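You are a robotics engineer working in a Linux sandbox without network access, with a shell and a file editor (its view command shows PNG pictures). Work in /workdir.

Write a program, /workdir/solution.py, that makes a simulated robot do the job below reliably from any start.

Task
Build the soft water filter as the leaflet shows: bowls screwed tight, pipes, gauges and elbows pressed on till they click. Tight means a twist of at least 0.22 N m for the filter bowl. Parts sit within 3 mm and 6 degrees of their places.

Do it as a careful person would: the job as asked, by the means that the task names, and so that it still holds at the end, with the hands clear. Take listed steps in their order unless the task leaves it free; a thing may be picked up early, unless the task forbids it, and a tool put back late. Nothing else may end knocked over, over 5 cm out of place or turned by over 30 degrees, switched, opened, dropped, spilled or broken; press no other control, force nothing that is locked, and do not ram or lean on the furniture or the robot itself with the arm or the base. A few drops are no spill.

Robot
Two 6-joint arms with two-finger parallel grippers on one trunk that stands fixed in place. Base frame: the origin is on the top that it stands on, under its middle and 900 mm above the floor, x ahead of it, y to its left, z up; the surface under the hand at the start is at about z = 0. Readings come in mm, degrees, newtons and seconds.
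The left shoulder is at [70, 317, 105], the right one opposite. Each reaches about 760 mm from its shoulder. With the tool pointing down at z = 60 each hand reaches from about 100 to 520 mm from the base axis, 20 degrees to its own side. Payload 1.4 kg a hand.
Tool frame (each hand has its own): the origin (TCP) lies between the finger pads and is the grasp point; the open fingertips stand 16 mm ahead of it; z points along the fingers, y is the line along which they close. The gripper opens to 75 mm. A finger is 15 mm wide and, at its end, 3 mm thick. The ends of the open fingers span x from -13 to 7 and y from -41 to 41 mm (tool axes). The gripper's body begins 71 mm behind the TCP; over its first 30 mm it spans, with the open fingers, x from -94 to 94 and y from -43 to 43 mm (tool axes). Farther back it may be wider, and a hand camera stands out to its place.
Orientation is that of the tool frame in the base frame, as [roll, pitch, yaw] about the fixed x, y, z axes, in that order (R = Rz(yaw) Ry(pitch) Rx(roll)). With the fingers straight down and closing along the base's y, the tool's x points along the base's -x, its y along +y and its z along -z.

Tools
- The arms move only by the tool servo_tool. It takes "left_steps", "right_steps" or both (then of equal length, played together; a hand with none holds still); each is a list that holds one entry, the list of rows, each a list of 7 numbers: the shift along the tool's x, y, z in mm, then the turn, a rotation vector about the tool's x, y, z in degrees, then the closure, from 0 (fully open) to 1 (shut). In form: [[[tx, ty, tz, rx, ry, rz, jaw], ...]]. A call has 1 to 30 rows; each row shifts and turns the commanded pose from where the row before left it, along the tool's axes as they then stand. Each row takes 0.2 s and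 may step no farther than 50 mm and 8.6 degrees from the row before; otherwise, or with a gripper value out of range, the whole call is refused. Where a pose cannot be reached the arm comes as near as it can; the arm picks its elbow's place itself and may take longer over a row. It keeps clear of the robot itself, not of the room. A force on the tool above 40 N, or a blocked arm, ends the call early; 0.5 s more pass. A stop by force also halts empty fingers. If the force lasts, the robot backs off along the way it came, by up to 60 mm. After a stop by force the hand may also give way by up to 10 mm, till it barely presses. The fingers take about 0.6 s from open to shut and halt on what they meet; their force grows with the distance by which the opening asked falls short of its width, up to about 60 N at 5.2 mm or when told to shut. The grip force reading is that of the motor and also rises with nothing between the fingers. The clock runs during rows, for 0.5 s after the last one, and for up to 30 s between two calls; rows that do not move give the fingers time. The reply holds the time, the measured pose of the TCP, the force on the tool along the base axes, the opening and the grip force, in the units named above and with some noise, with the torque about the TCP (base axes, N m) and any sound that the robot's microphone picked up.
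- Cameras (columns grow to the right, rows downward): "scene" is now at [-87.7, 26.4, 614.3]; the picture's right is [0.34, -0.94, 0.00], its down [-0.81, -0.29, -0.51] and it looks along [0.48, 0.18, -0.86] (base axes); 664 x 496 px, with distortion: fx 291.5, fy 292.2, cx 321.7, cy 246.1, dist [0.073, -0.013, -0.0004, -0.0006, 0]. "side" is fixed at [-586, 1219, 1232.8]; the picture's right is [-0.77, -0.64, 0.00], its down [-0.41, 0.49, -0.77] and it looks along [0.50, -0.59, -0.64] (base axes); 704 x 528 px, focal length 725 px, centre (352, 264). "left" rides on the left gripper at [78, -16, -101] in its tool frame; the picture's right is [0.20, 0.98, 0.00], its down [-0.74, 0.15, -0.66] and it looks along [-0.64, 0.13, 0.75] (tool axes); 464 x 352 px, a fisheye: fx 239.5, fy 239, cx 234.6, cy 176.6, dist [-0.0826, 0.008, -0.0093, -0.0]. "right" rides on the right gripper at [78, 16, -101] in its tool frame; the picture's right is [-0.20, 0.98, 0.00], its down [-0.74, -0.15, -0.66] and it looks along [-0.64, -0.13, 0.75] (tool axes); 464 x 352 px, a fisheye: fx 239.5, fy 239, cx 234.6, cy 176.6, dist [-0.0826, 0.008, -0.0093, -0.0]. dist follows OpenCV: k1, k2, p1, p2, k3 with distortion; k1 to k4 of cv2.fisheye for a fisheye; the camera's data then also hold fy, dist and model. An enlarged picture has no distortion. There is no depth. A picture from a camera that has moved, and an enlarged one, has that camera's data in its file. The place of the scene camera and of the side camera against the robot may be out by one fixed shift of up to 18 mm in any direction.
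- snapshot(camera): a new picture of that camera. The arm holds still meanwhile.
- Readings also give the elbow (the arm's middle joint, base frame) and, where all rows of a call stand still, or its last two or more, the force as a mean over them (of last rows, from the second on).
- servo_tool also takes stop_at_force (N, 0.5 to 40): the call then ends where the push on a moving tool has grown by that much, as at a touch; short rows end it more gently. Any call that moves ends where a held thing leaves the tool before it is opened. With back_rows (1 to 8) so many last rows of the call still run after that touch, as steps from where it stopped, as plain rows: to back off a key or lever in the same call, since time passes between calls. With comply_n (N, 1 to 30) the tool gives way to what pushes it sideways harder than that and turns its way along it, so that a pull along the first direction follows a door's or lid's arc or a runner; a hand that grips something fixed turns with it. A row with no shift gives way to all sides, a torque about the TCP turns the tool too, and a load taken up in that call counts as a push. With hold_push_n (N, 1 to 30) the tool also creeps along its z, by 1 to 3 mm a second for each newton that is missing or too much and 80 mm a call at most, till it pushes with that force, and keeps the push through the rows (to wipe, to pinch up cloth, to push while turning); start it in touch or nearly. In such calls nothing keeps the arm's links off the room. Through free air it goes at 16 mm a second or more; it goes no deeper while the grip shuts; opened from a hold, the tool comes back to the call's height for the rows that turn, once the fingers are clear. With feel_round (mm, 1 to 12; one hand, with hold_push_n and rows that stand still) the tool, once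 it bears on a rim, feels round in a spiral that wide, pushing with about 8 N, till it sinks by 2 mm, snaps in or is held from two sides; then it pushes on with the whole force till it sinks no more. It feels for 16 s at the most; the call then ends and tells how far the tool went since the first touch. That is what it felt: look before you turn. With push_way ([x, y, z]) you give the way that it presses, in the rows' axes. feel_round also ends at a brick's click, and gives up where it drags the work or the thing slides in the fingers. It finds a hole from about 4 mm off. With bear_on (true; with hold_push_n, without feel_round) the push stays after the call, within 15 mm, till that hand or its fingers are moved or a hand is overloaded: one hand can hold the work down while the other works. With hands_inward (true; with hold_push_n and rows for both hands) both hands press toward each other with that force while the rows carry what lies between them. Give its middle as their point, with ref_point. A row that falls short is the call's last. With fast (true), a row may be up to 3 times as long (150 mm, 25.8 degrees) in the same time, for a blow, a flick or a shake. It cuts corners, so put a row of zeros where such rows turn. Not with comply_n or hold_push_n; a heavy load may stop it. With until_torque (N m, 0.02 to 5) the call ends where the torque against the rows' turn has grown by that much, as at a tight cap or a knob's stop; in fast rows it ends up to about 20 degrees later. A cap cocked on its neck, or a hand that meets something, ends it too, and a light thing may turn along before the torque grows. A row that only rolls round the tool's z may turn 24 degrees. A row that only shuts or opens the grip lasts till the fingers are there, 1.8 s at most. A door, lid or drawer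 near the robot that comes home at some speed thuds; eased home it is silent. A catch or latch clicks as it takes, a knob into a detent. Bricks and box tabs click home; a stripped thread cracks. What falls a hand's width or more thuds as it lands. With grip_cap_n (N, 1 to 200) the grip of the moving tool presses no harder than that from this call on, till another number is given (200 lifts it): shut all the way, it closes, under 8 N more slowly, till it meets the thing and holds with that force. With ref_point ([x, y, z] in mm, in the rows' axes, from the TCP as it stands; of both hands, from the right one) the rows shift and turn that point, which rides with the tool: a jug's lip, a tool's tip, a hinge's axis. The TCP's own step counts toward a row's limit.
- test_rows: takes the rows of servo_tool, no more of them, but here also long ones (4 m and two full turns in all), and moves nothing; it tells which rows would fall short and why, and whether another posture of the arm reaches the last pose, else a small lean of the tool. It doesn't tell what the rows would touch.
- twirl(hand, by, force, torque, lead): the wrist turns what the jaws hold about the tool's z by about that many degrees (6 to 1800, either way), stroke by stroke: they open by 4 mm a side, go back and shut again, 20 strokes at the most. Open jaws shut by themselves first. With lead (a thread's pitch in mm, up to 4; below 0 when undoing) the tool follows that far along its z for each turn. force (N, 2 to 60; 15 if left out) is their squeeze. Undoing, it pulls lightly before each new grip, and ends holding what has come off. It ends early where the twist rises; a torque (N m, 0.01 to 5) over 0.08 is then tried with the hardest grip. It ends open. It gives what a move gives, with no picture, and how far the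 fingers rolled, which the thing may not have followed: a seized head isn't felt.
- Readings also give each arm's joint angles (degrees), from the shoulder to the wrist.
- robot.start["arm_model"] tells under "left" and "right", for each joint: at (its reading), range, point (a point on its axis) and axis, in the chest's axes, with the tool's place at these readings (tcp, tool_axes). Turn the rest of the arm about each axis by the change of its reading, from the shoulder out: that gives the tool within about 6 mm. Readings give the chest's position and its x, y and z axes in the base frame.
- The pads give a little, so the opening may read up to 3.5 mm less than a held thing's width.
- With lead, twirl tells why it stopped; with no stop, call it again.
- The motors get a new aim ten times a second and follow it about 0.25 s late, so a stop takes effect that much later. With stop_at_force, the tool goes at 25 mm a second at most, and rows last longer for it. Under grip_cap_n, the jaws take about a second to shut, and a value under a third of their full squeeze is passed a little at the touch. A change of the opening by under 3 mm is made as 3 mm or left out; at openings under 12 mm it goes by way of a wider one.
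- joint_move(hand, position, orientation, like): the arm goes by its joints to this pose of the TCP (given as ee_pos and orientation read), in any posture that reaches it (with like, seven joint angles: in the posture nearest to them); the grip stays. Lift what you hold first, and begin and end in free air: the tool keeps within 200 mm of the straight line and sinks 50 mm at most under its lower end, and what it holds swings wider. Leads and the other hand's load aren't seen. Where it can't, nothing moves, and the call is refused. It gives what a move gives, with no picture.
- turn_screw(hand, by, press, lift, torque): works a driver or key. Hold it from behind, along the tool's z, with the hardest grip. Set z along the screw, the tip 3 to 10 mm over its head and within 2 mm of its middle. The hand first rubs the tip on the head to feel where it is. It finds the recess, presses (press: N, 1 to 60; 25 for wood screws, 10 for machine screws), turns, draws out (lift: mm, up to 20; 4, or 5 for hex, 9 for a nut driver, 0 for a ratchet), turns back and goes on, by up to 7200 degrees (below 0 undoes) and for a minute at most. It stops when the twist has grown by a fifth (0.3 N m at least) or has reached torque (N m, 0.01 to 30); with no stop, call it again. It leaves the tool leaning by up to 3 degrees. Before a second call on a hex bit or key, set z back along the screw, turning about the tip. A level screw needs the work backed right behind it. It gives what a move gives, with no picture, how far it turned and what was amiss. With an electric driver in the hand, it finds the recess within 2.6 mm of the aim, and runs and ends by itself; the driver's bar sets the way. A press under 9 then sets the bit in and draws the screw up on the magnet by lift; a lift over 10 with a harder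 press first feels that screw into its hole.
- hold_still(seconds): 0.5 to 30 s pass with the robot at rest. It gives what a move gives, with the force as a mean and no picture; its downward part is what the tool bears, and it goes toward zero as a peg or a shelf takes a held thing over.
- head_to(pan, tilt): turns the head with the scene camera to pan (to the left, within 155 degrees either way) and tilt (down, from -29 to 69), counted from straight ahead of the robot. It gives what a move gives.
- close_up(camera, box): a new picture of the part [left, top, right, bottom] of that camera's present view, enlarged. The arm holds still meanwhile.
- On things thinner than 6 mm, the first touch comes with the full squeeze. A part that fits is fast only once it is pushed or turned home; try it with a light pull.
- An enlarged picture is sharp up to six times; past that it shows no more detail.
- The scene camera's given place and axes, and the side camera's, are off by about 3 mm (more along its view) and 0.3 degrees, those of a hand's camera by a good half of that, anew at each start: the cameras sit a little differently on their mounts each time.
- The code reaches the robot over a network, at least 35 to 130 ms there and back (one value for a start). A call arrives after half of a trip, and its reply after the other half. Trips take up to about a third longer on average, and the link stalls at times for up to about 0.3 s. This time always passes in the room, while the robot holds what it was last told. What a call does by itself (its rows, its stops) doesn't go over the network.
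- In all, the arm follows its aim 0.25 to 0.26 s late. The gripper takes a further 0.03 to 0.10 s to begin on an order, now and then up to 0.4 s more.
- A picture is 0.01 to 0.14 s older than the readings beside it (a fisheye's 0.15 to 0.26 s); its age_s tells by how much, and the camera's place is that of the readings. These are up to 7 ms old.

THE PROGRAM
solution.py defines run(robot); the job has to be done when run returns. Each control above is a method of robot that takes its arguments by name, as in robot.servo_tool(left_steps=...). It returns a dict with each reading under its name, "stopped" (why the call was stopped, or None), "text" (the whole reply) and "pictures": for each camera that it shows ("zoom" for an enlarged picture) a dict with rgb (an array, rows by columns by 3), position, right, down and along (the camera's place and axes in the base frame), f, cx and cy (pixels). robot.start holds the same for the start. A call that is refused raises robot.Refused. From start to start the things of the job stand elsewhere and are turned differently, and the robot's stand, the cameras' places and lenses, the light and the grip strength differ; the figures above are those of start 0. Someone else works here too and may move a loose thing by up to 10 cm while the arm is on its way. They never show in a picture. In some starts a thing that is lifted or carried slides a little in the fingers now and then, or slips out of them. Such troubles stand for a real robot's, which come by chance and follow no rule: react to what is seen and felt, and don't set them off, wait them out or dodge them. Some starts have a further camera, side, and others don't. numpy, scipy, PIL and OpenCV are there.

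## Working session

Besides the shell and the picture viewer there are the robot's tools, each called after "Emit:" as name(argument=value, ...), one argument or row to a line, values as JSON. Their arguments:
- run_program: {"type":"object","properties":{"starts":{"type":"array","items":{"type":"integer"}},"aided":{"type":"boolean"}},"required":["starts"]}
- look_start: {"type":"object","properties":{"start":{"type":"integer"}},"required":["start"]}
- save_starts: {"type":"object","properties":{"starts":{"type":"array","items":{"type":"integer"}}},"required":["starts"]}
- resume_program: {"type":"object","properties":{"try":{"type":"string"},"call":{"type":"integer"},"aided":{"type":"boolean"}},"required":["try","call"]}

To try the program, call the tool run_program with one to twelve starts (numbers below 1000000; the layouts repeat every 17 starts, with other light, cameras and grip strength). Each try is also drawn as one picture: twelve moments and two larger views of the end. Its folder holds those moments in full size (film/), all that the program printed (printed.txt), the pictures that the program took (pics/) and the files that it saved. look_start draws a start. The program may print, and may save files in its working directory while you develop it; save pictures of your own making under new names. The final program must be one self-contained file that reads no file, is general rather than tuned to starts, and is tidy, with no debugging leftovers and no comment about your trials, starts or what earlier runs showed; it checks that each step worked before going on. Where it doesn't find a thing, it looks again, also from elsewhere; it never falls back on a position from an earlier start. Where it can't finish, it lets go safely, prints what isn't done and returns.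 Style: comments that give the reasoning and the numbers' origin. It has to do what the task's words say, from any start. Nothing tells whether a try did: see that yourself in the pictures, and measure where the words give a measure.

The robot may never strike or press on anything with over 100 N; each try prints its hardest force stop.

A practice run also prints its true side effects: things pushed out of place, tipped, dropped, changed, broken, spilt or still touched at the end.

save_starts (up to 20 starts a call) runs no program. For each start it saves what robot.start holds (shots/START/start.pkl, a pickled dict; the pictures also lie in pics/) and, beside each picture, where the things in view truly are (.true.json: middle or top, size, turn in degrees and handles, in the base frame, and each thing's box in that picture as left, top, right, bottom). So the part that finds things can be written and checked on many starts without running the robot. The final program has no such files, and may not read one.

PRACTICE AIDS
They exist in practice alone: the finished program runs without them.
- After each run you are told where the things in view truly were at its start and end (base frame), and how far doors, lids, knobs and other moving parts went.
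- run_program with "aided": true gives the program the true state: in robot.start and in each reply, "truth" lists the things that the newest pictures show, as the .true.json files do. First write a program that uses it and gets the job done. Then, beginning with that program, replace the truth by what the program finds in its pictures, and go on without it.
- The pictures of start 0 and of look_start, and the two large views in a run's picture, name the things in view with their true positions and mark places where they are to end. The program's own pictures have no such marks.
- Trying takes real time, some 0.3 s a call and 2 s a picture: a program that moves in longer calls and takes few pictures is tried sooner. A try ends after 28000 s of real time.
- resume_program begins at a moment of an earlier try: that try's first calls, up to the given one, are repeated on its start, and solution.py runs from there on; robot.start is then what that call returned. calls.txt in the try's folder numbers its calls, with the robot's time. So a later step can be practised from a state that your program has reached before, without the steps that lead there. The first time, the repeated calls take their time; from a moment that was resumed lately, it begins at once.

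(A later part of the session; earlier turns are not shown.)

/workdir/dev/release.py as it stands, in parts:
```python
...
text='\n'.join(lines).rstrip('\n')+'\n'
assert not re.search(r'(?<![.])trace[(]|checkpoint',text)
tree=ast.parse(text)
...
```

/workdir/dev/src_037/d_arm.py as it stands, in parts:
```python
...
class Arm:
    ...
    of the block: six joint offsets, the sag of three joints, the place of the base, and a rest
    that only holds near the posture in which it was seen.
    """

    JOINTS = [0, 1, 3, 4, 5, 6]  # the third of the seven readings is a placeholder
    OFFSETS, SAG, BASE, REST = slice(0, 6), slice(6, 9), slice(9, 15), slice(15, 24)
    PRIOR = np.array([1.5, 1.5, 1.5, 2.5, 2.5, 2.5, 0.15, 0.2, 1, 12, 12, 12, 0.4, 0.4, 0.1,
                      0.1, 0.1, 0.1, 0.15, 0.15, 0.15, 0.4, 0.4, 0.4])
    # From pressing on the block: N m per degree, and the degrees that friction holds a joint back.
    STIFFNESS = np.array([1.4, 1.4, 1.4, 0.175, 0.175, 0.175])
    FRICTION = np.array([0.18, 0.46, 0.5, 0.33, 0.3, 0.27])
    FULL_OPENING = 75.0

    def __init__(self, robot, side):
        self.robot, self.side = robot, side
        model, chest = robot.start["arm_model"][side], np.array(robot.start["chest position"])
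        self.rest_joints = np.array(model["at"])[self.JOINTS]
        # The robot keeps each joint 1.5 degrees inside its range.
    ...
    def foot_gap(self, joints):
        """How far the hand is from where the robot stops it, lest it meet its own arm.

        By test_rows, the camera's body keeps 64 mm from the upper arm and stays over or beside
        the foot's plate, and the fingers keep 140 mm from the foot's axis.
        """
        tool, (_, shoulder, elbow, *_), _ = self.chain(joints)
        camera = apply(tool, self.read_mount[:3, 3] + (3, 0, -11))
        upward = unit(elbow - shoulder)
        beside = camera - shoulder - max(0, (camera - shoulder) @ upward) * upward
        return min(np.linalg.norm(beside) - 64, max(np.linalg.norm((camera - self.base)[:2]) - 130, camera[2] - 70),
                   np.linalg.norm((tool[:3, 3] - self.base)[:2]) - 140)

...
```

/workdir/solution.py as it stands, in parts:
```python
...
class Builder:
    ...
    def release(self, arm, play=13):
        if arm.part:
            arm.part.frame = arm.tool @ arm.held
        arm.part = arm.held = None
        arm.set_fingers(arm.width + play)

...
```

```bash
cd /workdir; sed -n 1330,1780p /tmp/rel.py
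```

```text
            rated.append((0 if self.sunk(guess) else rating, guess))
        return max(rated, key=lambda item: item[0])

    def sunk(self, part):
        """Whether a supposed part would reach into the board, or beyond the kit into the top, 9 mm lower."""
        return self.begun and part.bottom < self.board - (6 if outside(self.kit, part.middle) < 0 else 15)

    def admit(self, found):
        """Adds the supposed parts that are well borne out, the clearest first."""
        for rating, part in sorted(found, key=lambda item: -item[0]):
            if rating > 0.5 and self.missing(part.kind) and not self.taken(part):
                self.parts.append(part)
                if not part.resting and not part.fallen:
                    self.lodge(part)

    def lodge(self, part):
        """An upright stray may have dropped onto the very seat that it was bound for."""
        for seat in self.seats:
            near = np.linalg.norm((part.frame - self.place_of(seat))[:2, 3]) < 15
            if near and seat.plan and not seat.part and seat.kind == part.kind:
                seat.part = part

    def level_out(self, part):
        """A stray that is level and at the height of the board or the block rests there."""
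        height = part.frame[2, 3] - (self.block[2, 3] if self.over_block(part.middle) else self.board)
        if tilt(part.frame) < 1 and abs(height) < 4:
            part.frame, part.resting = raised(part.frame, -height), True

    def over_block(self, point):
        return BLOCK.slab.distance(apply(inverse(self.block), point) * (1, 1, 0) - UP) < 0

    def grounded(self, part, view):
        """Whether the board shows round a supposed part, as it doesn't round a picture on the leaflet."""
        points = (part.shape.radius + 6) * circle(24) + (*part.middle[:2], self.board)
        points = points[view.shows(points)]
        return len(points) > 6 and likeness(sample(view.image, view.project(points)[None]), "board").mean() > 0.3

    def taken(self, part):
        """Whether a supposed part is a known one, or would overlap one or the block."""
        if any(np.linalg.norm(other.middle - part.middle) < 15 for other in self.parts if other.kind == part.kind):
            return True
        core = apply(part.frame, part.shape.look[1])
        for frame, solids in [(self.block, [BLOCK.slab])] + [(p.frame, p.shape.solids) for p in self.parts]:
            local = apply(inverse(frame), np.vstack([core, core.mean(0)]))
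            if min(solid.distance(local).min() for solid in solids) < -1:
                return True
        return False

    def scan_scene(self):
        """Looks over the bench in three overlapping close-ups."""
        views = [self.scene_view(self.block[:3, 3] + box((-150, 170), (y - 200, y + 200), (-30, 30)).points)
                 for y in (330, 0, -330)]
        self.admit([item for view in views for item in self.candidates(view)])

    def scan_below(self, arm):
        """Looks below a hand. Its wide view is too coarse to be sure, so each hint gets a close-up."""
        view = arm.view()
        # Along a line of sight flatter than 40 degrees, a small error of the arm shifts a thing far.
        hints = [part for rating, part in self.candidates(view)
                 if rating > 0.3 and unit(view.frame[:3, 3] - part.middle)[2] > 0.64]
        self.admit([self.rated(part, self.close_view(arm, part, 14)) for part in hints])

    def find_rack(self, ring):
        """Tells from a close-up whether a ring lies on a rack, and which way the pale bars run."""
        view = self.scene_view(apply(ring.frame, ring.shape.corners), 12)
        seen = Fit(view, ring.shape, ring.frame, spread(3, 3, 0.5, 0.01), self.bodies(ring)).frame[:3, 3]
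        tops = seen + np.einsum("r,aj->arj", (-31.5, -20.5, 20.5, 31.5), circle(120)[:60])
        pale = np.log(sample(view.image, view.project(tops)).min(-1) + 8)
        # A bar is 8 mm wide: 15 to 21 degrees to either side of it the dark board shows.
        stands_out = sum(np.roll(pale.mean(1), k) - np.roll(pale.mean(1), 6 * np.sign(k) + k) for k in (-1, 1)) / 2
        height = RACK_HEIGHT if stands_out.max() > 0.15 else 0
        ray = seen - view.frame[:3, 3]
        ring.frame = pose(seen + ray * (self.board + height - seen[2]) / ray[2])
        if height:
            self.racks.append(spun(raised(ring.frame, -height), 3 * stands_out.argmax()))


def outside(outline, points):
    """How far points lie beyond a convex outline that is given as half-planes."""
    return (points[..., :2] @ outline[:, :2].T + outline[:, 2]).max()


def white_balance(view, block, bodies):
    """The gains that make the block's top a neutral grey in the view's picture."""
    points = apply(block, BLOCK.core)
    points = points[view.shows(points) & ~hidden(view.frame[:3, 3], points, bodies)]
    if len(points) < 6:
        return view.balance
    white = np.median(sample(view.image, view.project(points)[None])[0], axis=0) / view.balance
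    return white.mean() / white


# ---------------------------------------------------------------------------
# Planning: which hand takes a part, how, and by which way
# ---------------------------------------------------------------------------

class Grip:
    """One way to hold a part. frame: the tool's pose in the part's frame."""

    def __init__(self, tip, reach, yaw, pitch, width, offset=0.0, cost=0.0, base=np.eye(4)):
        """tip: how high over the base the fingers end; offset: along its y.

        The base is a level frame, by default the part's own. Its z axis passes through
        the middle of the pads at `reach` over the fingers' end.
        """
        # Leaning makes the front corner, at x = 7 and z = 16, the lowest point of a finger.
        sine, cosine = abs(np.sin(pitch * RAD)), np.cos(pitch * RAD)
        behind = min(5.5, 1.3 * reach / (sine + cosine))
        pad = 7 - behind, 0, 16 - (reach - behind * sine) / cosine
        self.frame = base @ hand_pose(offset * Y_AXIS + (tip + reach) * UP, yaw, pitch) @ inverse(pose(pad))
        self.held = inverse(self.frame)  # the part's pose in the tool's frame
        self.tip, self.pitch, self.width, self.force, self.sink = tip, pitch, width, 200, 0.0
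        self.over = np.eye(4)  # the part's pose in its seat's frame when it is let go
        # At 12 degrees of lean a downward push runs through the soft wrist's axis.
        self.cost = cost + ((pitch - 12) / 25) ** 2

    def fits(self, width):
        """Whether the fingers hold the part; the pads give by up to 3.5 mm."""
        return max(1.0, self.width - 6) < width < self.width + 2.5


def ring_grip(side, pitch, tip):
    """The ring squashes at a touch, so it is pinched by its wall.

    The inner finger then cannot pass the neck's rim. Instead the ring is tipped till its far
    side hooks behind the neck, and falls the rest of the way.
    """
    wall = side * 26.75
    grip = Grip(tip, 2.5 - tip, 0, pitch, 5, wall, cost=4 * (tip > 0))
    grip.force, grip.sink = 15, 1.5 * (tip > 0)
    grip.over = pose((0, wall, BLOCK.NECK_HEIGHT + 2 - tip), turn(side * 11 * X_AXIS)) @ pose(-wall * Y_AXIS)
    return grip


# Nearly upright, so that the hand can go far round the bowl.
SCREW_GRIP = Grip(70, 8, 0, 6, 56.5)


def grips(kind):
    pitches = (0, 8, 15, 22, 30, 38, 45)
    if kind == "ring":
        # On its rack the fingers can pass the ring; on the board they cannot.
        return [ring_grip(side, pitch, tip) for side in (1, -1) for pitch in pitches for tip in (-2.5, 0.3)]
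    if kind == "bowl":
        return [Grip(68, 8, 0, pitch, 56.5) for pitch in pitches]
    if kind == "gauge":
        return [Grip(20, 7, yaw, pitch, 34) for pitch in pitches for yaw in range(0, 360, 15)]
    if kind == "link pipe":
        return [Grip(11, 8, 0, pitch, 50) for pitch in pitches]
    if kind.endswith("elbow"):  # across the body, or from the body to the spout's end
        return [Grip(13, 8, yaw, pitch, *size) for pitch in pitches
                for yaw, size in ((90, (18,)), (270, (18,)), (0, (33, 7.5, 0.5)), (180, (33, 7.5, 0.5)))]
    return [Grip(48, 8, 0, pitch, 37) for pitch in pitches]


def level_grips(part, point, width, yaws, pitches):
    """Grips that close level on a point of a fallen part."""
    base = inverse(part.frame) @ pose(apply(part.frame, point), facing(part.frame))
    return [Grip(-6, 6, yaw, pitch, width, base=base) for yaw in yaws for pitch in pitches]


def turning_grips(part, pitches):
    """Grips that close along a fallen part's y, so that leaning the hand stands it up."""
    point, width = {"bowl": ((0, 0, 60), 55), "gauge": ((0, 0, 28), 34), "pipe": ((0, 0, 22), 50),
                    "elbow": ((0, 7.5, 25), 33), "cartridge": ((0, 0, 48), 37)}[part.kind.split()[-1]]
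    return level_grips(part, point, width, (0, 180), pitches)


def lying_grips(part):
    """All grips on a fallen part; a pipe may also be taken by the two ends of an upright."""
    pitches, length = range(-24, 49, 12), part.shape.height
    posts = {"pipe": (-16, 16), "elbow": (0,)}.get(part.kind.split()[-1], ())
    return turning_grips(part, pitches) + [
        grip for y in posts for grip in level_grips(part, (0, y, length / 2), length, (90, 270), pitches)]


class Option:
    """A pose of a hand, with its joint readings and its cost."""

    def __init__(self, tool, joints, cost):
        self.tool, self.joints, self.cost = tool, joints, cost


class Plan:
    """Which arm takes which part, with which grip and poses, to which seat."""

    def __init__(self, arm, part, grip, pick, seat, place):
        self.arm, self.part, self.grip, self.pick, self.seat, self.place = arm, part, grip, pick, seat, place
        self.cost = grip.cost + pick.cost + seat.cost + place.cost


class Space:
    """What one arm has to keep clear of, as things stand."""

    FAR = 30.0  # gaps beyond this all count the same

    def __init__(self, bench, arm, without=None):
        self.bench, self.arm = bench, arm
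        clouds = [apply(bench.block, BLOCK.skin)] + [apply(rack, RACK) for rack in bench.racks]
        clouds += [apply(part.frame, part.shape.skin) for part in bench.parts if part not in (without, arm.part)]
        for other in bench.arms:
            if other is not arm and other.parked:
                clouds += [apply(frame, solid.points) for frame, solids in hand_solids(other.tool, other.opening)
                           for solid in solids]
        self.cloud, self.into_block = np.vstack(clouds), inverse(bench.block)

    def gap(self, bodies):
        """The least distance from any of the (pose, solids) pairs to the things on the bench."""
        gap = self.FAR
        for frame, solids in bodies:
            local = (self.cloud - frame[:3, 3]) @ frame[:3, :3]
            for solid in solids:
                corners = apply(frame, solid.points)
                gap = min(gap, corners[:, 2].min() - self.bench.board,
                          BLOCK.slab.distance(apply(self.into_block, corners)).min())
                near = ((local > solid.points.min(0) - gap) & (local < solid.points.max(0) + gap)).all(1)
                if near.any():
                    gap = min(gap, solid.distance(local[near]).min())
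        return gap

    def gap_at(self, joints):
        """The gap of the hand and of what it holds."""
        arm, tool = self.arm, self.arm.tool_at(joints)
        bodies = hand_solids(tool, max(arm.opening, arm.width))
        return self.gap(bodies + [(tool @ arm.held, arm.part.shape.solids)] if arm.part else bodies)

    def overhang(self, bodies):
        """How far the hand sticks out past the kit, where other things may stand unmeasured."""
        corners = np.vstack([apply(frame, solid.points) for frame, solids in bodies for solid in solids])
        return max(0, outside(self.bench.area, corners))

    def option(self, tool, openings, lift, force=0.0, point=None):
        """Rates a pose of the hand that is reached from `lift` mm above; None if it is ruled out."""
        arm = self.arm
        outward = tool[:3, 3] - arm.base
        # The wrist rolls 118 degrees either way, and the arm is 760 mm long.
        if np.linalg.norm(outward[:2]) > 680 or unit(outward[:2]) @ (tool[1, 1], -tool[0, 1]) < -0.6:
            return None
        if min(np.linalg.norm((tool[:3, 3] - other.base)[:2]) for other in self.bench.arms) < 140:
            return None  # neither foot lets the fingers come nearer
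        hand = hand_solids(tool, openings[0])
        gap = self.gap(hand + hand_solids(tool, openings[1])[:2])
        joints = arm.solve(tool) if gap > 0 else None
        above = None if joints is None else arm.solve(raised(tool, lift), joints)
        if above is None:
            return None
        aims = [joints, above] + ([joints + arm.stretch(joints, force, point)] if force else [])
        room, foot = min(map(arm.room, aims)), min(map(arm.foot_gap, aims))
        if room < 0.5 or foot < 2:
            return None
        cost = sum((weight * max(0, 1 - margin / ample)) ** 2
                   for margin, ample, weight in ((gap, 12, 2), (room, 11, 1.6), (foot, 20, 2)))
        cost += (self.overhang(hand) / 25) ** 2 + (joints[5] / 110) ** 2 + 5 * (self.gap([(tool, [SIGHT])]) < 0)
        cost += (max(0, 60 - above[2]) / 11) ** 2  # a nearly straight arm creeps and steers badly
        return Option(tool, joints, cost)

    def options(self, frame, period, relative, *needs):
        """The usable poses of the hand relative to a part, turned in any way that looks the same."""
        options = [self.option(spun(frame, spin) @ relative, *needs) for spin in range(0, 360, period or 15)]
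        return list(filter(None, options))

    def picks(self, part, grip):
        period = 360 if part.fallen or part.kind == "gauge" else part.shape.period
        return self.options(part.frame, period, grip.frame, (grip.width + 14, grip.width), 12)

    def places(self, seat, grip, held):
        """The poses of the hand at which a part, held like that, is on a seat."""
        return self.options(self.bench.place_of(seat), seat.period, seat.letting_go(grip, held),
                            (grip.width + 10, grip.width), max(12, seat.entry + 4), seat.force, held[:3, 3])

    def leg(self, start, end):
        """A way between two postures: the wrist turns evenly while the tool goes straight, or round the foot."""
        arm = self.arm
        first, last = arm.chain(start)[0][:3, 3], arm.chain(end)[0][:3, 3]
        count = int(max(np.linalg.norm(last - first) / 15, np.abs(end - start).max() / 6)) + 1
        path = []
        for share in np.arange(1, count + 1) / count:
            joints, place = start + share * (end - start), first + share * (last - first)
            wanted = min(15, arm.foot_gap(start) + 50 * share, arm.foot_gap(end) + 50 * (1 - share))
            for number in range(6):
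                if number > 1:
                    place += unit((place - arm.base) * (1, 1, 0)) * max(0, wanted - arm.foot_gap(joints))
                tool, pivots, axes = arm.chain(joints)
                slope = arm.jacobian(tool[:3, 3], pivots, axes)[:3, :3]
                joints[:3] += np.linalg.solve(slope.T @ slope + 0.05 * np.eye(3), slope.T @ (place - tool[:3, 3]))
            path.append(joints.clip(arm.limits[:, 0] + 0.5, arm.limits[:, 1] - 0.5))
        return path

    def route(self, end):
        """Up, across and down to a posture, no higher than it takes to pass everything well."""
        arm = self.arm
        clearance = 25 if arm.part else 15  # a part may slide down between the fingers
        ends = [(joints, arm.tool_at(joints)) for joints in (arm.joints, end)]
        needed = min(clearance, self.gap_at(arm.joints) - 1, self.gap_at(end) - 1)
        best, best_gap = None, -np.inf
        for top in max(tool[2, 3] for _, tool in ends) + np.arange(0, 200, 15):
            first, second = [arm.nearest(raised(tool, top - tool[2, 3]), joints, 0.2, 1.5) for joints, tool in ends]
            across = self.leg(first, second)
            path = self.leg(arm.joints, first) + across + self.leg(second, end)
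            gap = min(map(self.gap_at, across)) - clearance
            if gap >= 0 or gap > best_gap:
                gap = min(gap, min(map(self.gap_at, path)) - needed)
            if gap > best_gap:
                best, best_gap = path, gap
            if gap >= 0:
                break
        return best


# ---------------------------------------------------------------------------
# The work
# ---------------------------------------------------------------------------

class Builder:
    HOVER = 14.0  # the fingertips stay this far over things until they are seen close up
    ATTEMPTS = 10  # for each seat
    AWKWARD = 8.0  # a plan that costs more is worth a second grip on the way

    def __init__(self, robot):
        self.robot, self.bench = robot, Bench(robot)

    # ----- getting about

    def travel(self, arm, goal):
        """Takes the hand to a pose (or as near as it gets), with the other hand out of the way."""
        for other in self.bench.arms:
            if other is not arm:
                self.park(other)
        arm.parked = False
        self.go(arm, arm.nearest(goal, None, 0.3, 1.5))

    def go(self, arm, joints):
        arm.follow(Space(self.bench, arm).route(joints), speed=30, pause=3, free=True)

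    def park(self, arm):
        """Folds the arm high over its own foot, turned a little outward."""
        if not arm.parked:
            yaw = 35 * np.sign(arm.base[1])
            joints = arm.nearest(hand_pose(arm.base + turn(yaw * UP) @ (220, 0, 200), yaw, 12), None, 0.3, 3)
            if self.bench.block is None:
                arm.move(raised(arm.tool, max(0, 200 - arm.tool[2, 3])))
                arm.follow([joints])
            else:
                self.go(arm, joints)
            arm.parked = True

    def park_both(self):
        for arm in self.bench.arms:
            self.park(arm)

    def look_from(self, arm, point, height, swing=0, pitch=15):
        """Puts the hand over a point, swung from the heading in which the arm points."""
        self.travel(arm, hand_pose((*point[:2], self.bench.board + height), heading(point - arm.base) + swing, pitch))

    def over(self, tool, part, gap=HOVER):
        """The tool's pose raised till the fingertips, 16 mm ahead, are a gap over the part."""
        top = part.top
        if any(seat.part is part for seat in self.bench.seats):  # a ring lies lower than the spigot
            top = max(top, self.bench.block[2, 3] + BLOCK.SPIGOT_HEIGHT)
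        return raised(tool, top + gap + 16 - tool[2, 3])

    # ----- taking stock

    def locate_block(self):
        bench = self.bench
        self.park_both()
        pan, down = self.robot.start["head pan, tilt"]
        for head in (None, (pan + 25, down), (pan - 25, down), (pan - 55, down), (pan, down - 15)):
            if head:
                self.robot.head_to(pan=head[0], tilt=head[1])
            seen = bench.find_block()
            if seen is not None:
                return bench.anchor(seen)
        raise Trouble("the filter block is not to be seen")

    def calibrate(self, arm):
        """Learns the camera's place from the fingertips, and the arm's errors from the block."""
        bench, good = self.bench, 0
        nearer = unit((arm.base - bench.block[:3, 3]) * (1, 1, 0))
        far = np.linalg.norm((arm.base - bench.block[:3, 3])[:2])
        point = bench.block[:3, 3] + nearer * max(20, far - 400)
        for height, swing, pitch in ((170, 0, 20), (140, 35, 12), (130, -35, 12), (130, 0, 35), (150, 0, 25)):
            self.look_from(arm, point, height, swing, pitch)
            if not good:
                arm.find_mount()
            view = bench.sight_block(arm, vital=False)
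            if view:
                good, arm.balance = good + 1, white_balance(view, bench.block, bench.bodies(BLOCK))
            if good == 4:
                break
        if good < 2:
            raise Trouble(f"the {arm.side} hand's camera does not find the block")

    def search(self):
        """Looks for missing parts with the hands from all over the bench, and at last with the head."""
        bench = self.bench
        points = [bench.block[:3, 3] + (x, y, 0) for y in (330, -330, 120, -120) for x in (-70, 70)]
        if bench.last_lost:
            points.sort(key=lambda point: np.linalg.norm(point - bench.last_lost.middle))
        for swing, point in itertools.product((0, 40, -40), points):
            if not any(map(bench.missing, SHAPES)):
                return
            arm = min(bench.arms, key=lambda arm: np.linalg.norm(arm.base - point))
            self.look_from(arm, point, 170, swing, 10)
            bench.scan_below(arm)
        self.park_both()
        bench.scan_scene()

    def prepare(self):
        bench = self.bench
        self.locate_block()
        bench.scan_scene()
        for ring in bench.loose("ring"):
            bench.find_rack(ring)
        for arm in bench.arms[::-1]:
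            self.calibrate(arm)
        self.search()
        bench.mark_area()

    # ----- picking

    def plan(self, parts, seats, choices):
        """The cheapest way to take one of the parts to one of the seats with one of the grips, or None."""
        bench, plans = self.bench, []
        for arm in bench.arms:
            spaces = {part: Space(bench, arm, part) for part in parts}
            for grip, (part, space) in itertools.product(choices, spaces.items()):
                picks = space.picks(part, grip)
                for seat in seats if picks else ():
                    places = space.places(seat, grip, grip.held)
                    plans += [Plan(arm, part, grip, pick, seat, place) for pick in picks for place in places]
        return min(plans, key=lambda plan: plan.cost, default=None)

    def inspect(self, arm, part, shift):
        """Measures a loose part from close by. One that rests on the board also corrects the arm."""
        bench, shape, expected = self.bench, part.shape, part.frame
        spin = 8 if shape.period or part.fallen else 0.01
        leeway = part.leeway(shift, spin)
        view, bodies = bench.close_view(arm, part, 8 + 2 * shift), bench.bodies(part)
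        doubt = arm.doubt(expected[:3, 3])
        fit = Fit(view, shape, expected, leeway + doubt, bodies)
        if fit.support < 0.9:  # the rough search may have leapt to other edges
            near = [Fit(view, shape, start, leeway + doubt, bodies, rough=False) for start in (expected, fit.frame)]
            fit = max(fit, *near, key=lambda fit: fit.support)
        if fit.support < 0.9:  # it may be turned or shifted further than was thought
            wide = leeway + spread(6, 0, 0, spin)
            other = best_fit(view, shape, part.turned(30), wide + doubt, bodies)
            if other.support > fit.support + 0.08:
                fit, leeway, expected = other, wide, other.guess
        if fit.quality < 0.4 and (fit.support < 0.85 or fit.seen < 0.5):
            bench.forget(part)
```

```bash
cd /workdir; sed -n 1780,2280p /tmp/rel.py
```

```text
            bench.forget(part)
            raise Trouble(f"the {part.kind} is not where it was")
        seen, before = inverse(arm.tool) @ fit.frame, part.frame
        arm.learn(fit, expected, leeway)
        if part.kind == "gauge" and not part.fallen:
            seen = spun(seen, dial_turn(view, fit.frame))
        part.move_to(arm.tool @ seen)
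        if np.abs(difference(part.frame, before) / (12, 12, 12, 5, 5, 20)).max() > 1:
            raise Trouble(f"the {part.kind} lies otherwise than planned for")

    def pick(self, plan):
        bench, arm, part, grip = self.bench, plan.arm, plan.part, plan.grip
        plan.seat.plan, part.frame = plan, plan.pick.tool @ grip.held
        self.travel(arm, self.over(plan.pick.tool, part))
        arm.set_fingers(grip.width + 16)
        bench.sight_block(arm, vital=False)
        self.inspect(arm, part, 4)
        arm.settle(self.over(part.frame @ grip.frame, part, 2), 2)
        self.inspect(arm, part, 1.5)
        arm.settle(raised(part.frame @ grip.frame, grip.sink), 1)
        if grip.sink:
            arm.move(raised(part.frame @ grip.frame, -grip.sink), 5)
        if not self.grasp(arm, grip):
            bench.forget(part)
            raise Trouble(f"the fingers have missed the {part.kind}")
        arm.part, arm.grip, arm.held, arm.source = part, grip, inverse(arm.tool) @ part.frame, part.frame
        self.see_held(arm)
        arm.move(raised(arm.tool, 20))

    def grasp(self, arm, grip):
        """Shuts the fingers, and tells whether they hold something of the right width."""
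        arm.set_fingers(0, grip.force)
        return grip.fits(arm.width)

    def grasp_seated(self, arm, grip):
        if not self.grasp(arm, grip):
            raise Trouble("the fingers have missed")
        arm.grip, arm.held = grip, grip.held

    def see_held(self, arm):
        """Measures how the part sits in the fingers.

        A small swivel hardly shows, so the part is taken to sit as it did, unless the
        picture clearly tells that it has slid.
        """
        part = arm.part
        part.frame = arm.tool @ arm.held
        view, bodies = self.bench.close_view(arm, part, 16), self.bench.bodies(part)
        guess, slack = part.frame, arm.slack(1.2, 4 if part.kind == "ring" else 0.6)
        fit = Fit(view, part.shape, guess, slack, bodies, rough=False)
        if fit.seen < 0.25:  # a neighbour hides it
            return
        if fit.support < 0.9:
            fit = max(fit, Fit(view, part.shape, guess, slack, bodies), key=lambda fit: fit.support)
        if fit.support < 0.9:
            guesses = [raised(guess, -drop) for drop in (0, 8, 16, 24)]
            slid = best_fit(view, part.shape, guesses, arm.slack(4, 8), bodies)
            fit = slid if slid.support > fit.support + 0.08 else fit
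        if fit.support < 0.5:
            raise Trouble(f"the {part.kind} does not show in the fingers")
        arm.held = inverse(arm.tool) @ fit.frame

    def release(self, arm, play=13):
        if arm.part:
            arm.part.frame = arm.tool @ arm.held
        arm.part = arm.held = None
        arm.set_fingers(arm.width + play)

    # ----- setting on

    def seated_tool(self, seat):
        """The pose of the hand, turned about as planned, at which what it holds is on the seat."""
        plan = seat.plan
        tools = [spun(self.bench.place_of(seat), spin) @ seat.letting_go(plan.grip, plan.arm.held)
                 for spin in range(0, 360, seat.period or 1)]
        return max(tools, key=lambda tool: np.trace(tool[:3, :3].T @ plan.place.tool[:3, :3]))

    def carry(self, seat):
        """Takes the held part to where it hangs well over its seat."""
        arm = seat.plan.arm
        self.travel(arm, raised(self.seated_tool(seat), seat.entry + 22))
        if not arm.grip.fits(arm.width):
            raise Trouble(f"the {seat.kind} has slipped out")

    def aim(self, seat, height):
        """Brings the held part to a height over its seat, looking till it is there."""
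        arm = seat.plan.arm
        for looks in range(4):
            self.see_held(arm)
            self.bench.sight_block(arm)
            goal = self.seated_tool(seat)
            offset = (arm.tool @ arm.held - raised(goal, height) @ arm.held)[:3, 3]
            if np.linalg.norm(offset[:2]) < 0.7 + 0.25 * looks and abs(offset[2]) < 3:
                break
            arm.settle(raised(goal, height))
        return goal

    def lower(self, seat, entry, end):
        """Lowers the held part past the entry of a guide. Where it bears on the rim, tries beside."""
        arm = seat.plan.arm
        # The chamfers catch from about 1 mm off, which is also how well the arm steers.
        for beside in np.vstack([np.zeros((3, 3)), 1.3 * circle(4), 2.3 * circle(6)]):
            goal = self.aim(seat, entry + 3)
            aside = nudged(goal, np.r_[beside, 0, 0, 0])
            if beside.any():
                arm.settle(raised(aside, entry + 2))
            # Aiming 7 mm too low presses with 5 N, under which the hand sinks by 2 mm.
            arm.move(raised(aside, entry - 7), 5)
            height = (arm.tool - goal)[2, 3]
            if height < entry - 2.5:
                arm.move(raised(goal, end), 8)
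                height = (arm.tool - goal)[2, 3]
                if height < end + 4:
                    return goal
            arm.settle(raised(goal, entry + 3), 2)
        raise Trouble(f"the {seat.kind} does not go on")

    def hook(self, seat):
        """Lowers the ring's far side just beyond the neck and draws it back against the neck.

        The side that is held is then clear of the rim, and falls when the fingers open.
        """
        arm = seat.plan.arm
        goal = self.aim(seat, seat.entry + 3)
        beyond = np.r_[unit((goal @ arm.held - goal)[:3, 3] * (1, 1, 0)), 0, 0, 0]
        arm.settle(nudged(goal, 1.5 * beyond), 1, 3)
        arm.move(nudged(goal, -2.5 * beyond), 3)
        arm.move(arm.tool, 3)  # or the strained arm would spring back as the fingers open

    def set_on(self, seat):
        """Carries the held part to its seat, sets it on and makes it fast as far as one grip does."""
        arm = seat.plan.arm
        self.carry(seat)
        if seat.kind == "ring":
            self.hook(seat)
        elif seat.kind == "bowl":
            self.lower(seat, seat.entry, THREAD + 3)
            goal = self.aim(seat, THREAD + 3)
        else:
            goal = self.lower(seat, seat.entry, 0)
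        seat.part, arm.part = arm.part, None
        seat.part.frame = self.bench.place_of(seat)
        if seat.kind == "bowl":
            seat.part.frame = raised(seat.part.frame, THREAD)
            arm.move(raised(goal, THREAD - 1), 5, 2)
        elif seat.force:
            self.press(seat, goal)
        self.release(arm, 22 if seat.kind == "ring" else 13)  # a near finger would lift the ring again
        arm.move(self.over(arm.tool, seat.part))

    def set_down(self, spot):
        """Carries the held part to a free spot and stands it there."""
        arm, part = spot.plan.arm, spot.plan.arm.part
        self.carry(spot)
        self.see_held(arm)
        self.bench.sight_block(arm, vital=False)
        goal = self.seated_tool(spot)
        arm.settle(raised(goal, 5), 2)
        arm.move(raised(goal, -2), 4)
        self.release(arm)
        place = *part.frame[:2, 3], self.bench.board + spot.rest[2, 3]
        part.frame = pose(place, facing(part.frame) @ spot.rest[:3, :3])
        part.resting = not part.fallen
        arm.move(self.over(arm.tool, part))

    def replan(self, arm, seats):
        """A plan that takes the held part, as it now sits in the fingers, to the first seat that can be reached."""
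        space = Space(self.bench, arm)
        for seat in seats:
            places = space.places(seat, arm.grip, arm.held)
            if places:
                place = min(places, key=lambda place: place.cost)
                seat.plan = Plan(arm, arm.part, arm.grip, place, seat, place)
                return seat.plan
        return None

    def put_aside(self, arm, seat):
        plan = self.replan(arm, self.bench.spots(arm.part, seat))
        if plan:
            self.set_down(plan.seat)
        else:
            self.put_back(arm)

    def put_back(self, arm):
        """Returns the held part to where it was taken from, which needs no camera."""
        part, goal = arm.part, arm.source @ inverse(arm.held)
        self.travel(arm, raised(goal, 25))
        arm.move(goal, 5)
        self.release(arm)
        arm.move(self.over(arm.tool, part))

    def shift(self, part, spots, choices):
        """Moves a part to one of the first of the spots that a grip allows. Tells whether it did."""
        spots = iter(spots)
        while batch := list(itertools.islice(spots, 6)):
            plan = self.plan([part], batch, choices)
            if plan:
                self.pick(plan)
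                self.set_down(plan.seat)
                return True
        return False

    def lying_spots(self, part, seat):
        """Yields spots, each with a heading, where a lying part could be gripped to stand it up."""
        spaces = [Space(self.bench, arm, part) for arm in self.bench.arms]
        for spot, spin in itertools.product(self.bench.spots(part, seat), range(0, 360, 30)):
            local = spun(spot.local, spin)
            laid = Part(part.kind, self.bench.block @ local @ part.shape.rest(part.lean))
            # The hand leans over the part's top end.
            costs = [pick.cost for grip in turning_grips(laid, [42]) if grip.frame[2, 2] < 0
                     for space in spaces for pick in space.picks(laid, grip)]
            if costs and min(costs) < 5:
                yield Spot(part.kind, local, spot.cost + min(costs), part.lean, period=360)

    def set_up(self, part, seat):
        """Stands a fallen part up again, a quarter turn at a time.

        Near the board the hand leans only some 40 degrees either way, so the part is let go
        12 degrees short; it would topple from about 25. One that lies awkwardly is first laid anew.
        """
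        for _ in range(4):
            if not part.fallen:
                return
            end = 90 * (part.lean == 180), 12 * np.sign(part.lean)
            spots = [Spot(part.kind, spot.local, spot.cost, *end) for spot in self.bench.spots(part, seat)]
            if not (self.shift(part, spots, turning_grips(part, (-38, -32, -26, 36, 42, 48)))
                    or self.shift(part, self.lying_spots(part, seat), lying_grips(part))):
                break
        raise Trouble(f"the {part.kind} has fallen over and cannot be stood up")

    def fetch(self, seat):
        """Ends with a part for the seat in a hand, and with a plan for taking it there."""
        bench = self.bench
        for arm in bench.arms:
            if arm.part:
                if seat.tries % 3 and tilt(arm.source) < 45 and self.replan(arm, [seat]):
                    return
                self.put_aside(arm, seat)
        parts = bench.loose(seat.kind)
        # A part that went astray may lie on the seat itself, so no other one goes there meanwhile.
        if not parts or seat.plan and bench.missing(seat.kind):
            raise Trouble(f"the {seat.kind} is not to be seen")
        for part in parts:
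            if not part.resting:
                bench.level_out(part)
        # One that leans on something or is on the block would be in the way.
        parts = [part for part in parts if not part.resting or bench.over_block(part.middle)] or parts
        for part in parts:
            self.set_up(part, seat)
        plan = self.plan(parts, [seat], grips(seat.kind))
        if not plan or plan.cost > self.AWKWARD:
            part = plan.part if plan else min(parts, key=lambda part: np.linalg.norm(part.middle - bench.block[:3, 3]))
            if self.shift(part, bench.spots(part, seat), grips(seat.kind)):
                plan = self.plan([part], [seat], grips(seat.kind))
        if not plan:
            raise Trouble(f"no hand can take the {seat.kind} to its seat")
        self.pick(plan)

    # ----- making fast

    def press(self, seat, goal):
        """Pushes harder step by step till the part clicks."""
        arm = seat.plan.arm
        clicks = arm.clicks
        for force in range(8, seat.force + 1, 4):
            try:
                arm.move(goal, 5, force)
            finally:  # it may click in a move that is cut short
                seat.fast = arm.clicks > clicks
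            if seat.fast:
                break
        arm.move(goal, 5)

    def press_again(self, seat):
        """Takes the best grip there is on a part that has righted itself on its nipples, and presses."""
        bench, part = self.bench, seat.part
        spaces = {arm: Space(bench, arm, part) for arm in bench.arms}
        seat.plan = plan = min([Plan(arm, part, grip, place, seat, place)
                                for arm, grip in itertools.product(bench.arms, grips(seat.kind))
                                for place in spaces[arm].places(seat, grip, grip.held)],
                               key=lambda plan: plan.cost, default=seat.plan)
        arm, tool = plan.arm, plan.place.tool
        self.travel(arm, self.over(tool, part))
        arm.set_fingers(plan.grip.width + 12)
        bench.sight_block(arm)
        arm.settle(raised(tool, 2), 1)
        self.grasp_seated(arm, plan.grip)
        self.press(seat, tool)
        self.release(arm)
        arm.move(self.over(arm.tool, part))
        return arm

    def circling(self, seat, tool):
        """The poses, 5 degrees apart, through which the hand can go clockwise round the seat."""
        arm, axis, tools = seat.plan.arm, self.bench.place_of(seat), []
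        space = Space(self.bench, arm, seat.part)
        for angle in range(5, 161, 5):
            turned = spun(axis, -angle) @ inverse(axis) @ tool
            if not space.option(turned, (SCREW_GRIP.width + 13, SCREW_GRIP.width), 5):
                break
            tools.append(turned)
        return tools

    def stroke(self, seat, start):
        """Turns the gripped bowl on, pressing lightly, till the wrist's way ends or it is tight.

        Once the bowl meets the ring, the twist grows by 0.012 N m a degree. The reading includes
        the wrist's friction, so 0.33 N m are asked beyond what it reads while the bowl runs free.
        """
        arm, tools = seat.plan.arm, self.circling(seat, start)
        while tools and not seat.fast:
            free = np.median([0.08] + seat.twists)
            count = 1 if arm.twist > free + 0.08 else 3
            path = [arm.joints]
            for tool in tools[:count]:
                path.append(arm.nearest(tool, path[-1]))
            arm.follow(path[1:], 25, arm.stretch(path[-1], 3, arm.held[:3, 3]), pause=1)
            tools = tools[count:]
            if seat.part.frame[2, 3] > self.bench.place_of(seat)[2, 3] + 2.5:
                seat.twists.append(arm.twist)
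            seat.fast = arm.twist > free + 0.33
        arm.move(arm.tool, 5)

    def screw(self, seat):
        """Takes a new grip on the bowl, as far anticlockwise as pays, and turns it on."""
        arm, axis = seat.plan.arm, self.bench.place_of(seat)
        upright = pose((*axis[:2, 3], seat.part.frame[2, 3]), turn(heading(axis[:3, 3] - arm.base) * UP))
        starts = [spun(upright, angle) @ SCREW_GRIP.frame for angle in (80, 60, 40, 20)]
        start = max(starts, key=lambda tool: len(self.circling(seat, tool)))
        arm.set_fingers(SCREW_GRIP.width + 14)
        if arm.tool[2, 3] < start[2, 3] + 10:  # still round the bowl
            path = [arm.joints]
            for tool in self.circling(seat, raised(start, 2))[::-1]:
                if difference(tool, arm.tool)[5] > 0:
                    path.append(arm.nearest(tool, path[-1]))
            arm.follow(path, 35, pause=0)
        else:
            self.travel(arm, self.over(start, seat.part))
        arm.settle(start, 1)
        self.grasp_seated(arm, SCREW_GRIP)
        self.stroke(seat, start)
        self.release(arm)

    def flatten(self, seat):
        """A ring that hangs askew has its high side on the neck's rim, and a gap at its low side.

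        The shut fingers push the low side in, which frees the high side, and then press that down.
        """
        bench, ring = self.bench, seat.part
        place = bench.place_of(seat)[:3, 3]
        frame = pose(place, turn((heading(ring.frame[:3, 2]) - 90) * UP))  # y points to the low side
        start = 39 + np.linalg.norm((ring.frame[:3, 3] - place)[:2])
        # (y, height) of the fingertips, which together are 6 mm thick; the ring's radius is 29.
        stations = [(start, 36), (start, 2.5), (28.5, 2.5), (35, 2.5), (35, 36),
                    (-27, 36), (-27, 22), (-27, 6), (-29, 36)]
        ways = []
        for arm, yaw, pitch in itertools.product(bench.arms, (0, 180), (0, 8, 15, 22, 30)):
            space = Space(bench, arm, ring)
            tools = [frame @ Grip(height, 2, yaw, pitch, 0, y).frame for y, height in stations]
            options = [space.option(tools[number], (0, 0), 20) for number in (1, 6)]
            if all(options):
                ways.append((sum(option.cost for option in options), arm, tools))
        if not ways:
            raise Trouble("the ring cannot be pressed down")
        _, arm, tools = min(ways, key=lambda way: way[0])
        self.travel(arm, tools[0])
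        arm.set_fingers(0, 15)
        bench.sight_block(arm)
        for number, tool in enumerate(tools):
            if number in (2, 7):  # in touch with the ring
                arm.move(tool, 4)
            else:
                arm.settle(tool, 1 if number in (1, 6) else 3)
        return arm

    def review(self, seat, arm):
        """Measures the part on its seat. Gives its height over it; one that is off it is loose again."""
        bench, part = self.bench, seat.part
        place, ring = bench.place_of(seat), seat.kind == "ring"
        # A ring may hang with one side on the rim, 16 degrees askew.
        guesses = [nudged(place, np.r_[0, 0, 7.7, 16 * axis]) for axis in circle(6)] if ring else [raised(place, 4)]
        needed = 0.8 if ring else 0.5
        for rise in (0, 30):
            if rise:
                arm.move(raised(arm.tool, rise))
            bench.sight_block(arm)
            view, bodies = bench.close_view(arm, part, 14), bench.bodies(part)
            fit = Fit(view, part.shape, place if ring else part.frame, spread(1, 1.5, 1.5, 3), bodies)
            if fit.support < needed + 0.15:
                askew = best_fit(view, part.shape, guesses, spread(4, 4, 6, 5), bodies)
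                fit = askew if askew.support > fit.support + 0.05 else fit
            offset = (fit.frame - place)[:3, 3]
            if fit.support > needed:
                break
        else:
            if seat.fast:
                return 0
            bench.forget(part)
            raise Trouble(f"the {part.kind} does not show on its seat")
        part.frame = fit.frame
        if np.linalg.norm(offset[:2]) > (15 if ring else 3.5) and not seat.fast:
            seat.part, part.resting = None, False
            raise Trouble(f"the {part.kind} is beside its seat")
        return offset[2]

    def complete(self, seat):
        """Takes up the work on a seat from whatever state it is in."""
        if not any(arm.part for arm in self.bench.arms):
            self.search()
        if seat.part:
            self.travel(seat.plan.arm, self.over(seat.plan.place.tool, seat.part))
        else:
            self.fetch(seat)
            self.set_on(seat)
        arm = seat.plan.arm
        for rounds_left in range(16 if seat.kind == "bowl" else 3, -1, -1):
            height = self.review(seat, arm)
            seated = height < 2.2 and tilt(seat.part.frame) < 4.5
            if seat.kind == "bowl":
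                seat.done = seat.fast = seat.fast and seated
            else:
                seat.done = seat.fast if seat.force else seated
            if seat.done:
                return arm.move(self.over(arm.tool, seat.part))
            if not rounds_left:
                break
            if seat.kind == "bowl":
                self.screw(seat)
            elif seat.kind == "ring":
                arm = self.flatten(seat)
            elif seat.force:
                arm = self.press_again(seat)
            else:
                break
        seat.part.resting, seat.part = False, None
        raise Trouble(f"the {seat.name} does not sit as it should")

    # ----- the whole job

    def draw_back(self, arm):
        """After trouble the hand rises; it opens first, unless it still carries its part."""
        if arm.part and not self.grasp(arm, arm.grip):
            self.bench.forget(arm.part)
            arm.part = None
        if not arm.parked:
            if not arm.part:
                self.release(arm)
            if arm.tool[2, 3] < 180:  # higher up it is clear of all parts
                arm.move(raised(arm.tool, 30))

    def recover(self):
        bench = self.bench
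        for arm in bench.arms:
            self.draw_back(arm)
        if bench.block_astray:
            bench.block_astray, bench.block_checked = False, True
            self.locate_block()

    def work_on(self, seat):
        for seat.tries in range(self.ATTEMPTS):
            try:
                if seat.tries:
                    self.recover()
                return self.complete(seat)
            except Trouble as trouble:
                print(f"{seat.name}: {trouble}")

    def build(self):
        """Works through the leaflet. A step that fails ends the work, since the later ones build on it."""
        self.prepare()
        for seat in self.bench.seats:
            self.work_on(seat)
            if not seat.done:
                break

    def withdraw(self):
        """Leaves the hands empty and clear, however the work has ended."""
        for _, arm in itertools.product(range(3), self.bench.arms):
            try:
                self.draw_back(arm)
                if arm.part:
                    self.put_back(arm)
                self.park(arm)
            except Trouble as trouble:
                print(trouble)


def run(robot):
    builder = Builder(robot)
    try:
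        builder.build()
    except Exception as error:  # whatever ends the work, the hands must still let go safely
        print(error)
    builder.withdraw()
    undone = [seat.name for seat in builder.bench.seats if not seat.done]
    print("Not done: " + ", ".join(undone) if undone else "The filter is built.")
```

```bash
cd /workdir/dev; grep -n "From pressing on the block\|By test_rows" src/*.py; tail -c 120 src/c_vision.py | cat -A | tail -5; head -c 100 src/d_arm.py | cat -A | head -4
python3 - <<'E'
import re
p='/workdir/dev/src/d_arm.py'; s=open(p).read()
s=s.replace("    # From pressing on the block: N m per degree, and the degrees that friction holds a joint back.\n",
 "    # N m per degree (the torque reading over the lag), and the degrees that friction holds a joint back.\n")
s=s.replace("By test_rows, the camera's body keeps 64 mm from the upper arm and stays over or beside\n        the foot's plate, and the fingers keep 140 mm from the foot's axis.",
 "The limits are those of test_rows: the camera's body keeps 64 mm from the upper arm and stays\n        over or beside the foot's plate, and the fingers keep 140 mm from the foot's axis.")
open(p,'w').write(s)
p='/workdir/dev/release.py'; s=open(p).read()
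s=s.replace("assert not re.search","text=re.sub(r'\\n{4,}','\\n\\n\\n',text)\nassert not re.search")
open(p,'w').write(s)
E
python3 release.py; cd ..; python3 -c "import solution"; grep -n -i "trace\|checkpoint\|pickle\|open(\|truth\|trial\|start [0-9]" solution.py; grep -n "print(" solution.py; grep -n "ATTEMPTS" solution.py
```

```text
src/d_arm.py:26:    # From pressing on the block: N m per degree, and the degrees that friction holds a joint back.
src/d_arm.py:129:        By test_rows, the camera's body keeps 64 mm from the upper arm and stays over or beside
}$
BLOCK, FINGERTIPS = BlockShape(), Fingertips()$
$
$
$
# ---------------------------------------------------------------------------$
# The arms$
# ---------2275 lines
1854:        return max(tools, key=lambda tool: np.trace(tool[:3, :3].T @ plan.place.tool[:3, :3]))
2244:                print(f"{seat.name}: {trouble}")
2263:                print(trouble)
2271:        print(error)
2274:    print("Not done: " + ", ".join(undone) if undone else "The filter is built.")
1644:    ATTEMPTS = 10  # for each seat
2238:        for seat.tries in range(self.ATTEMPTS):
```

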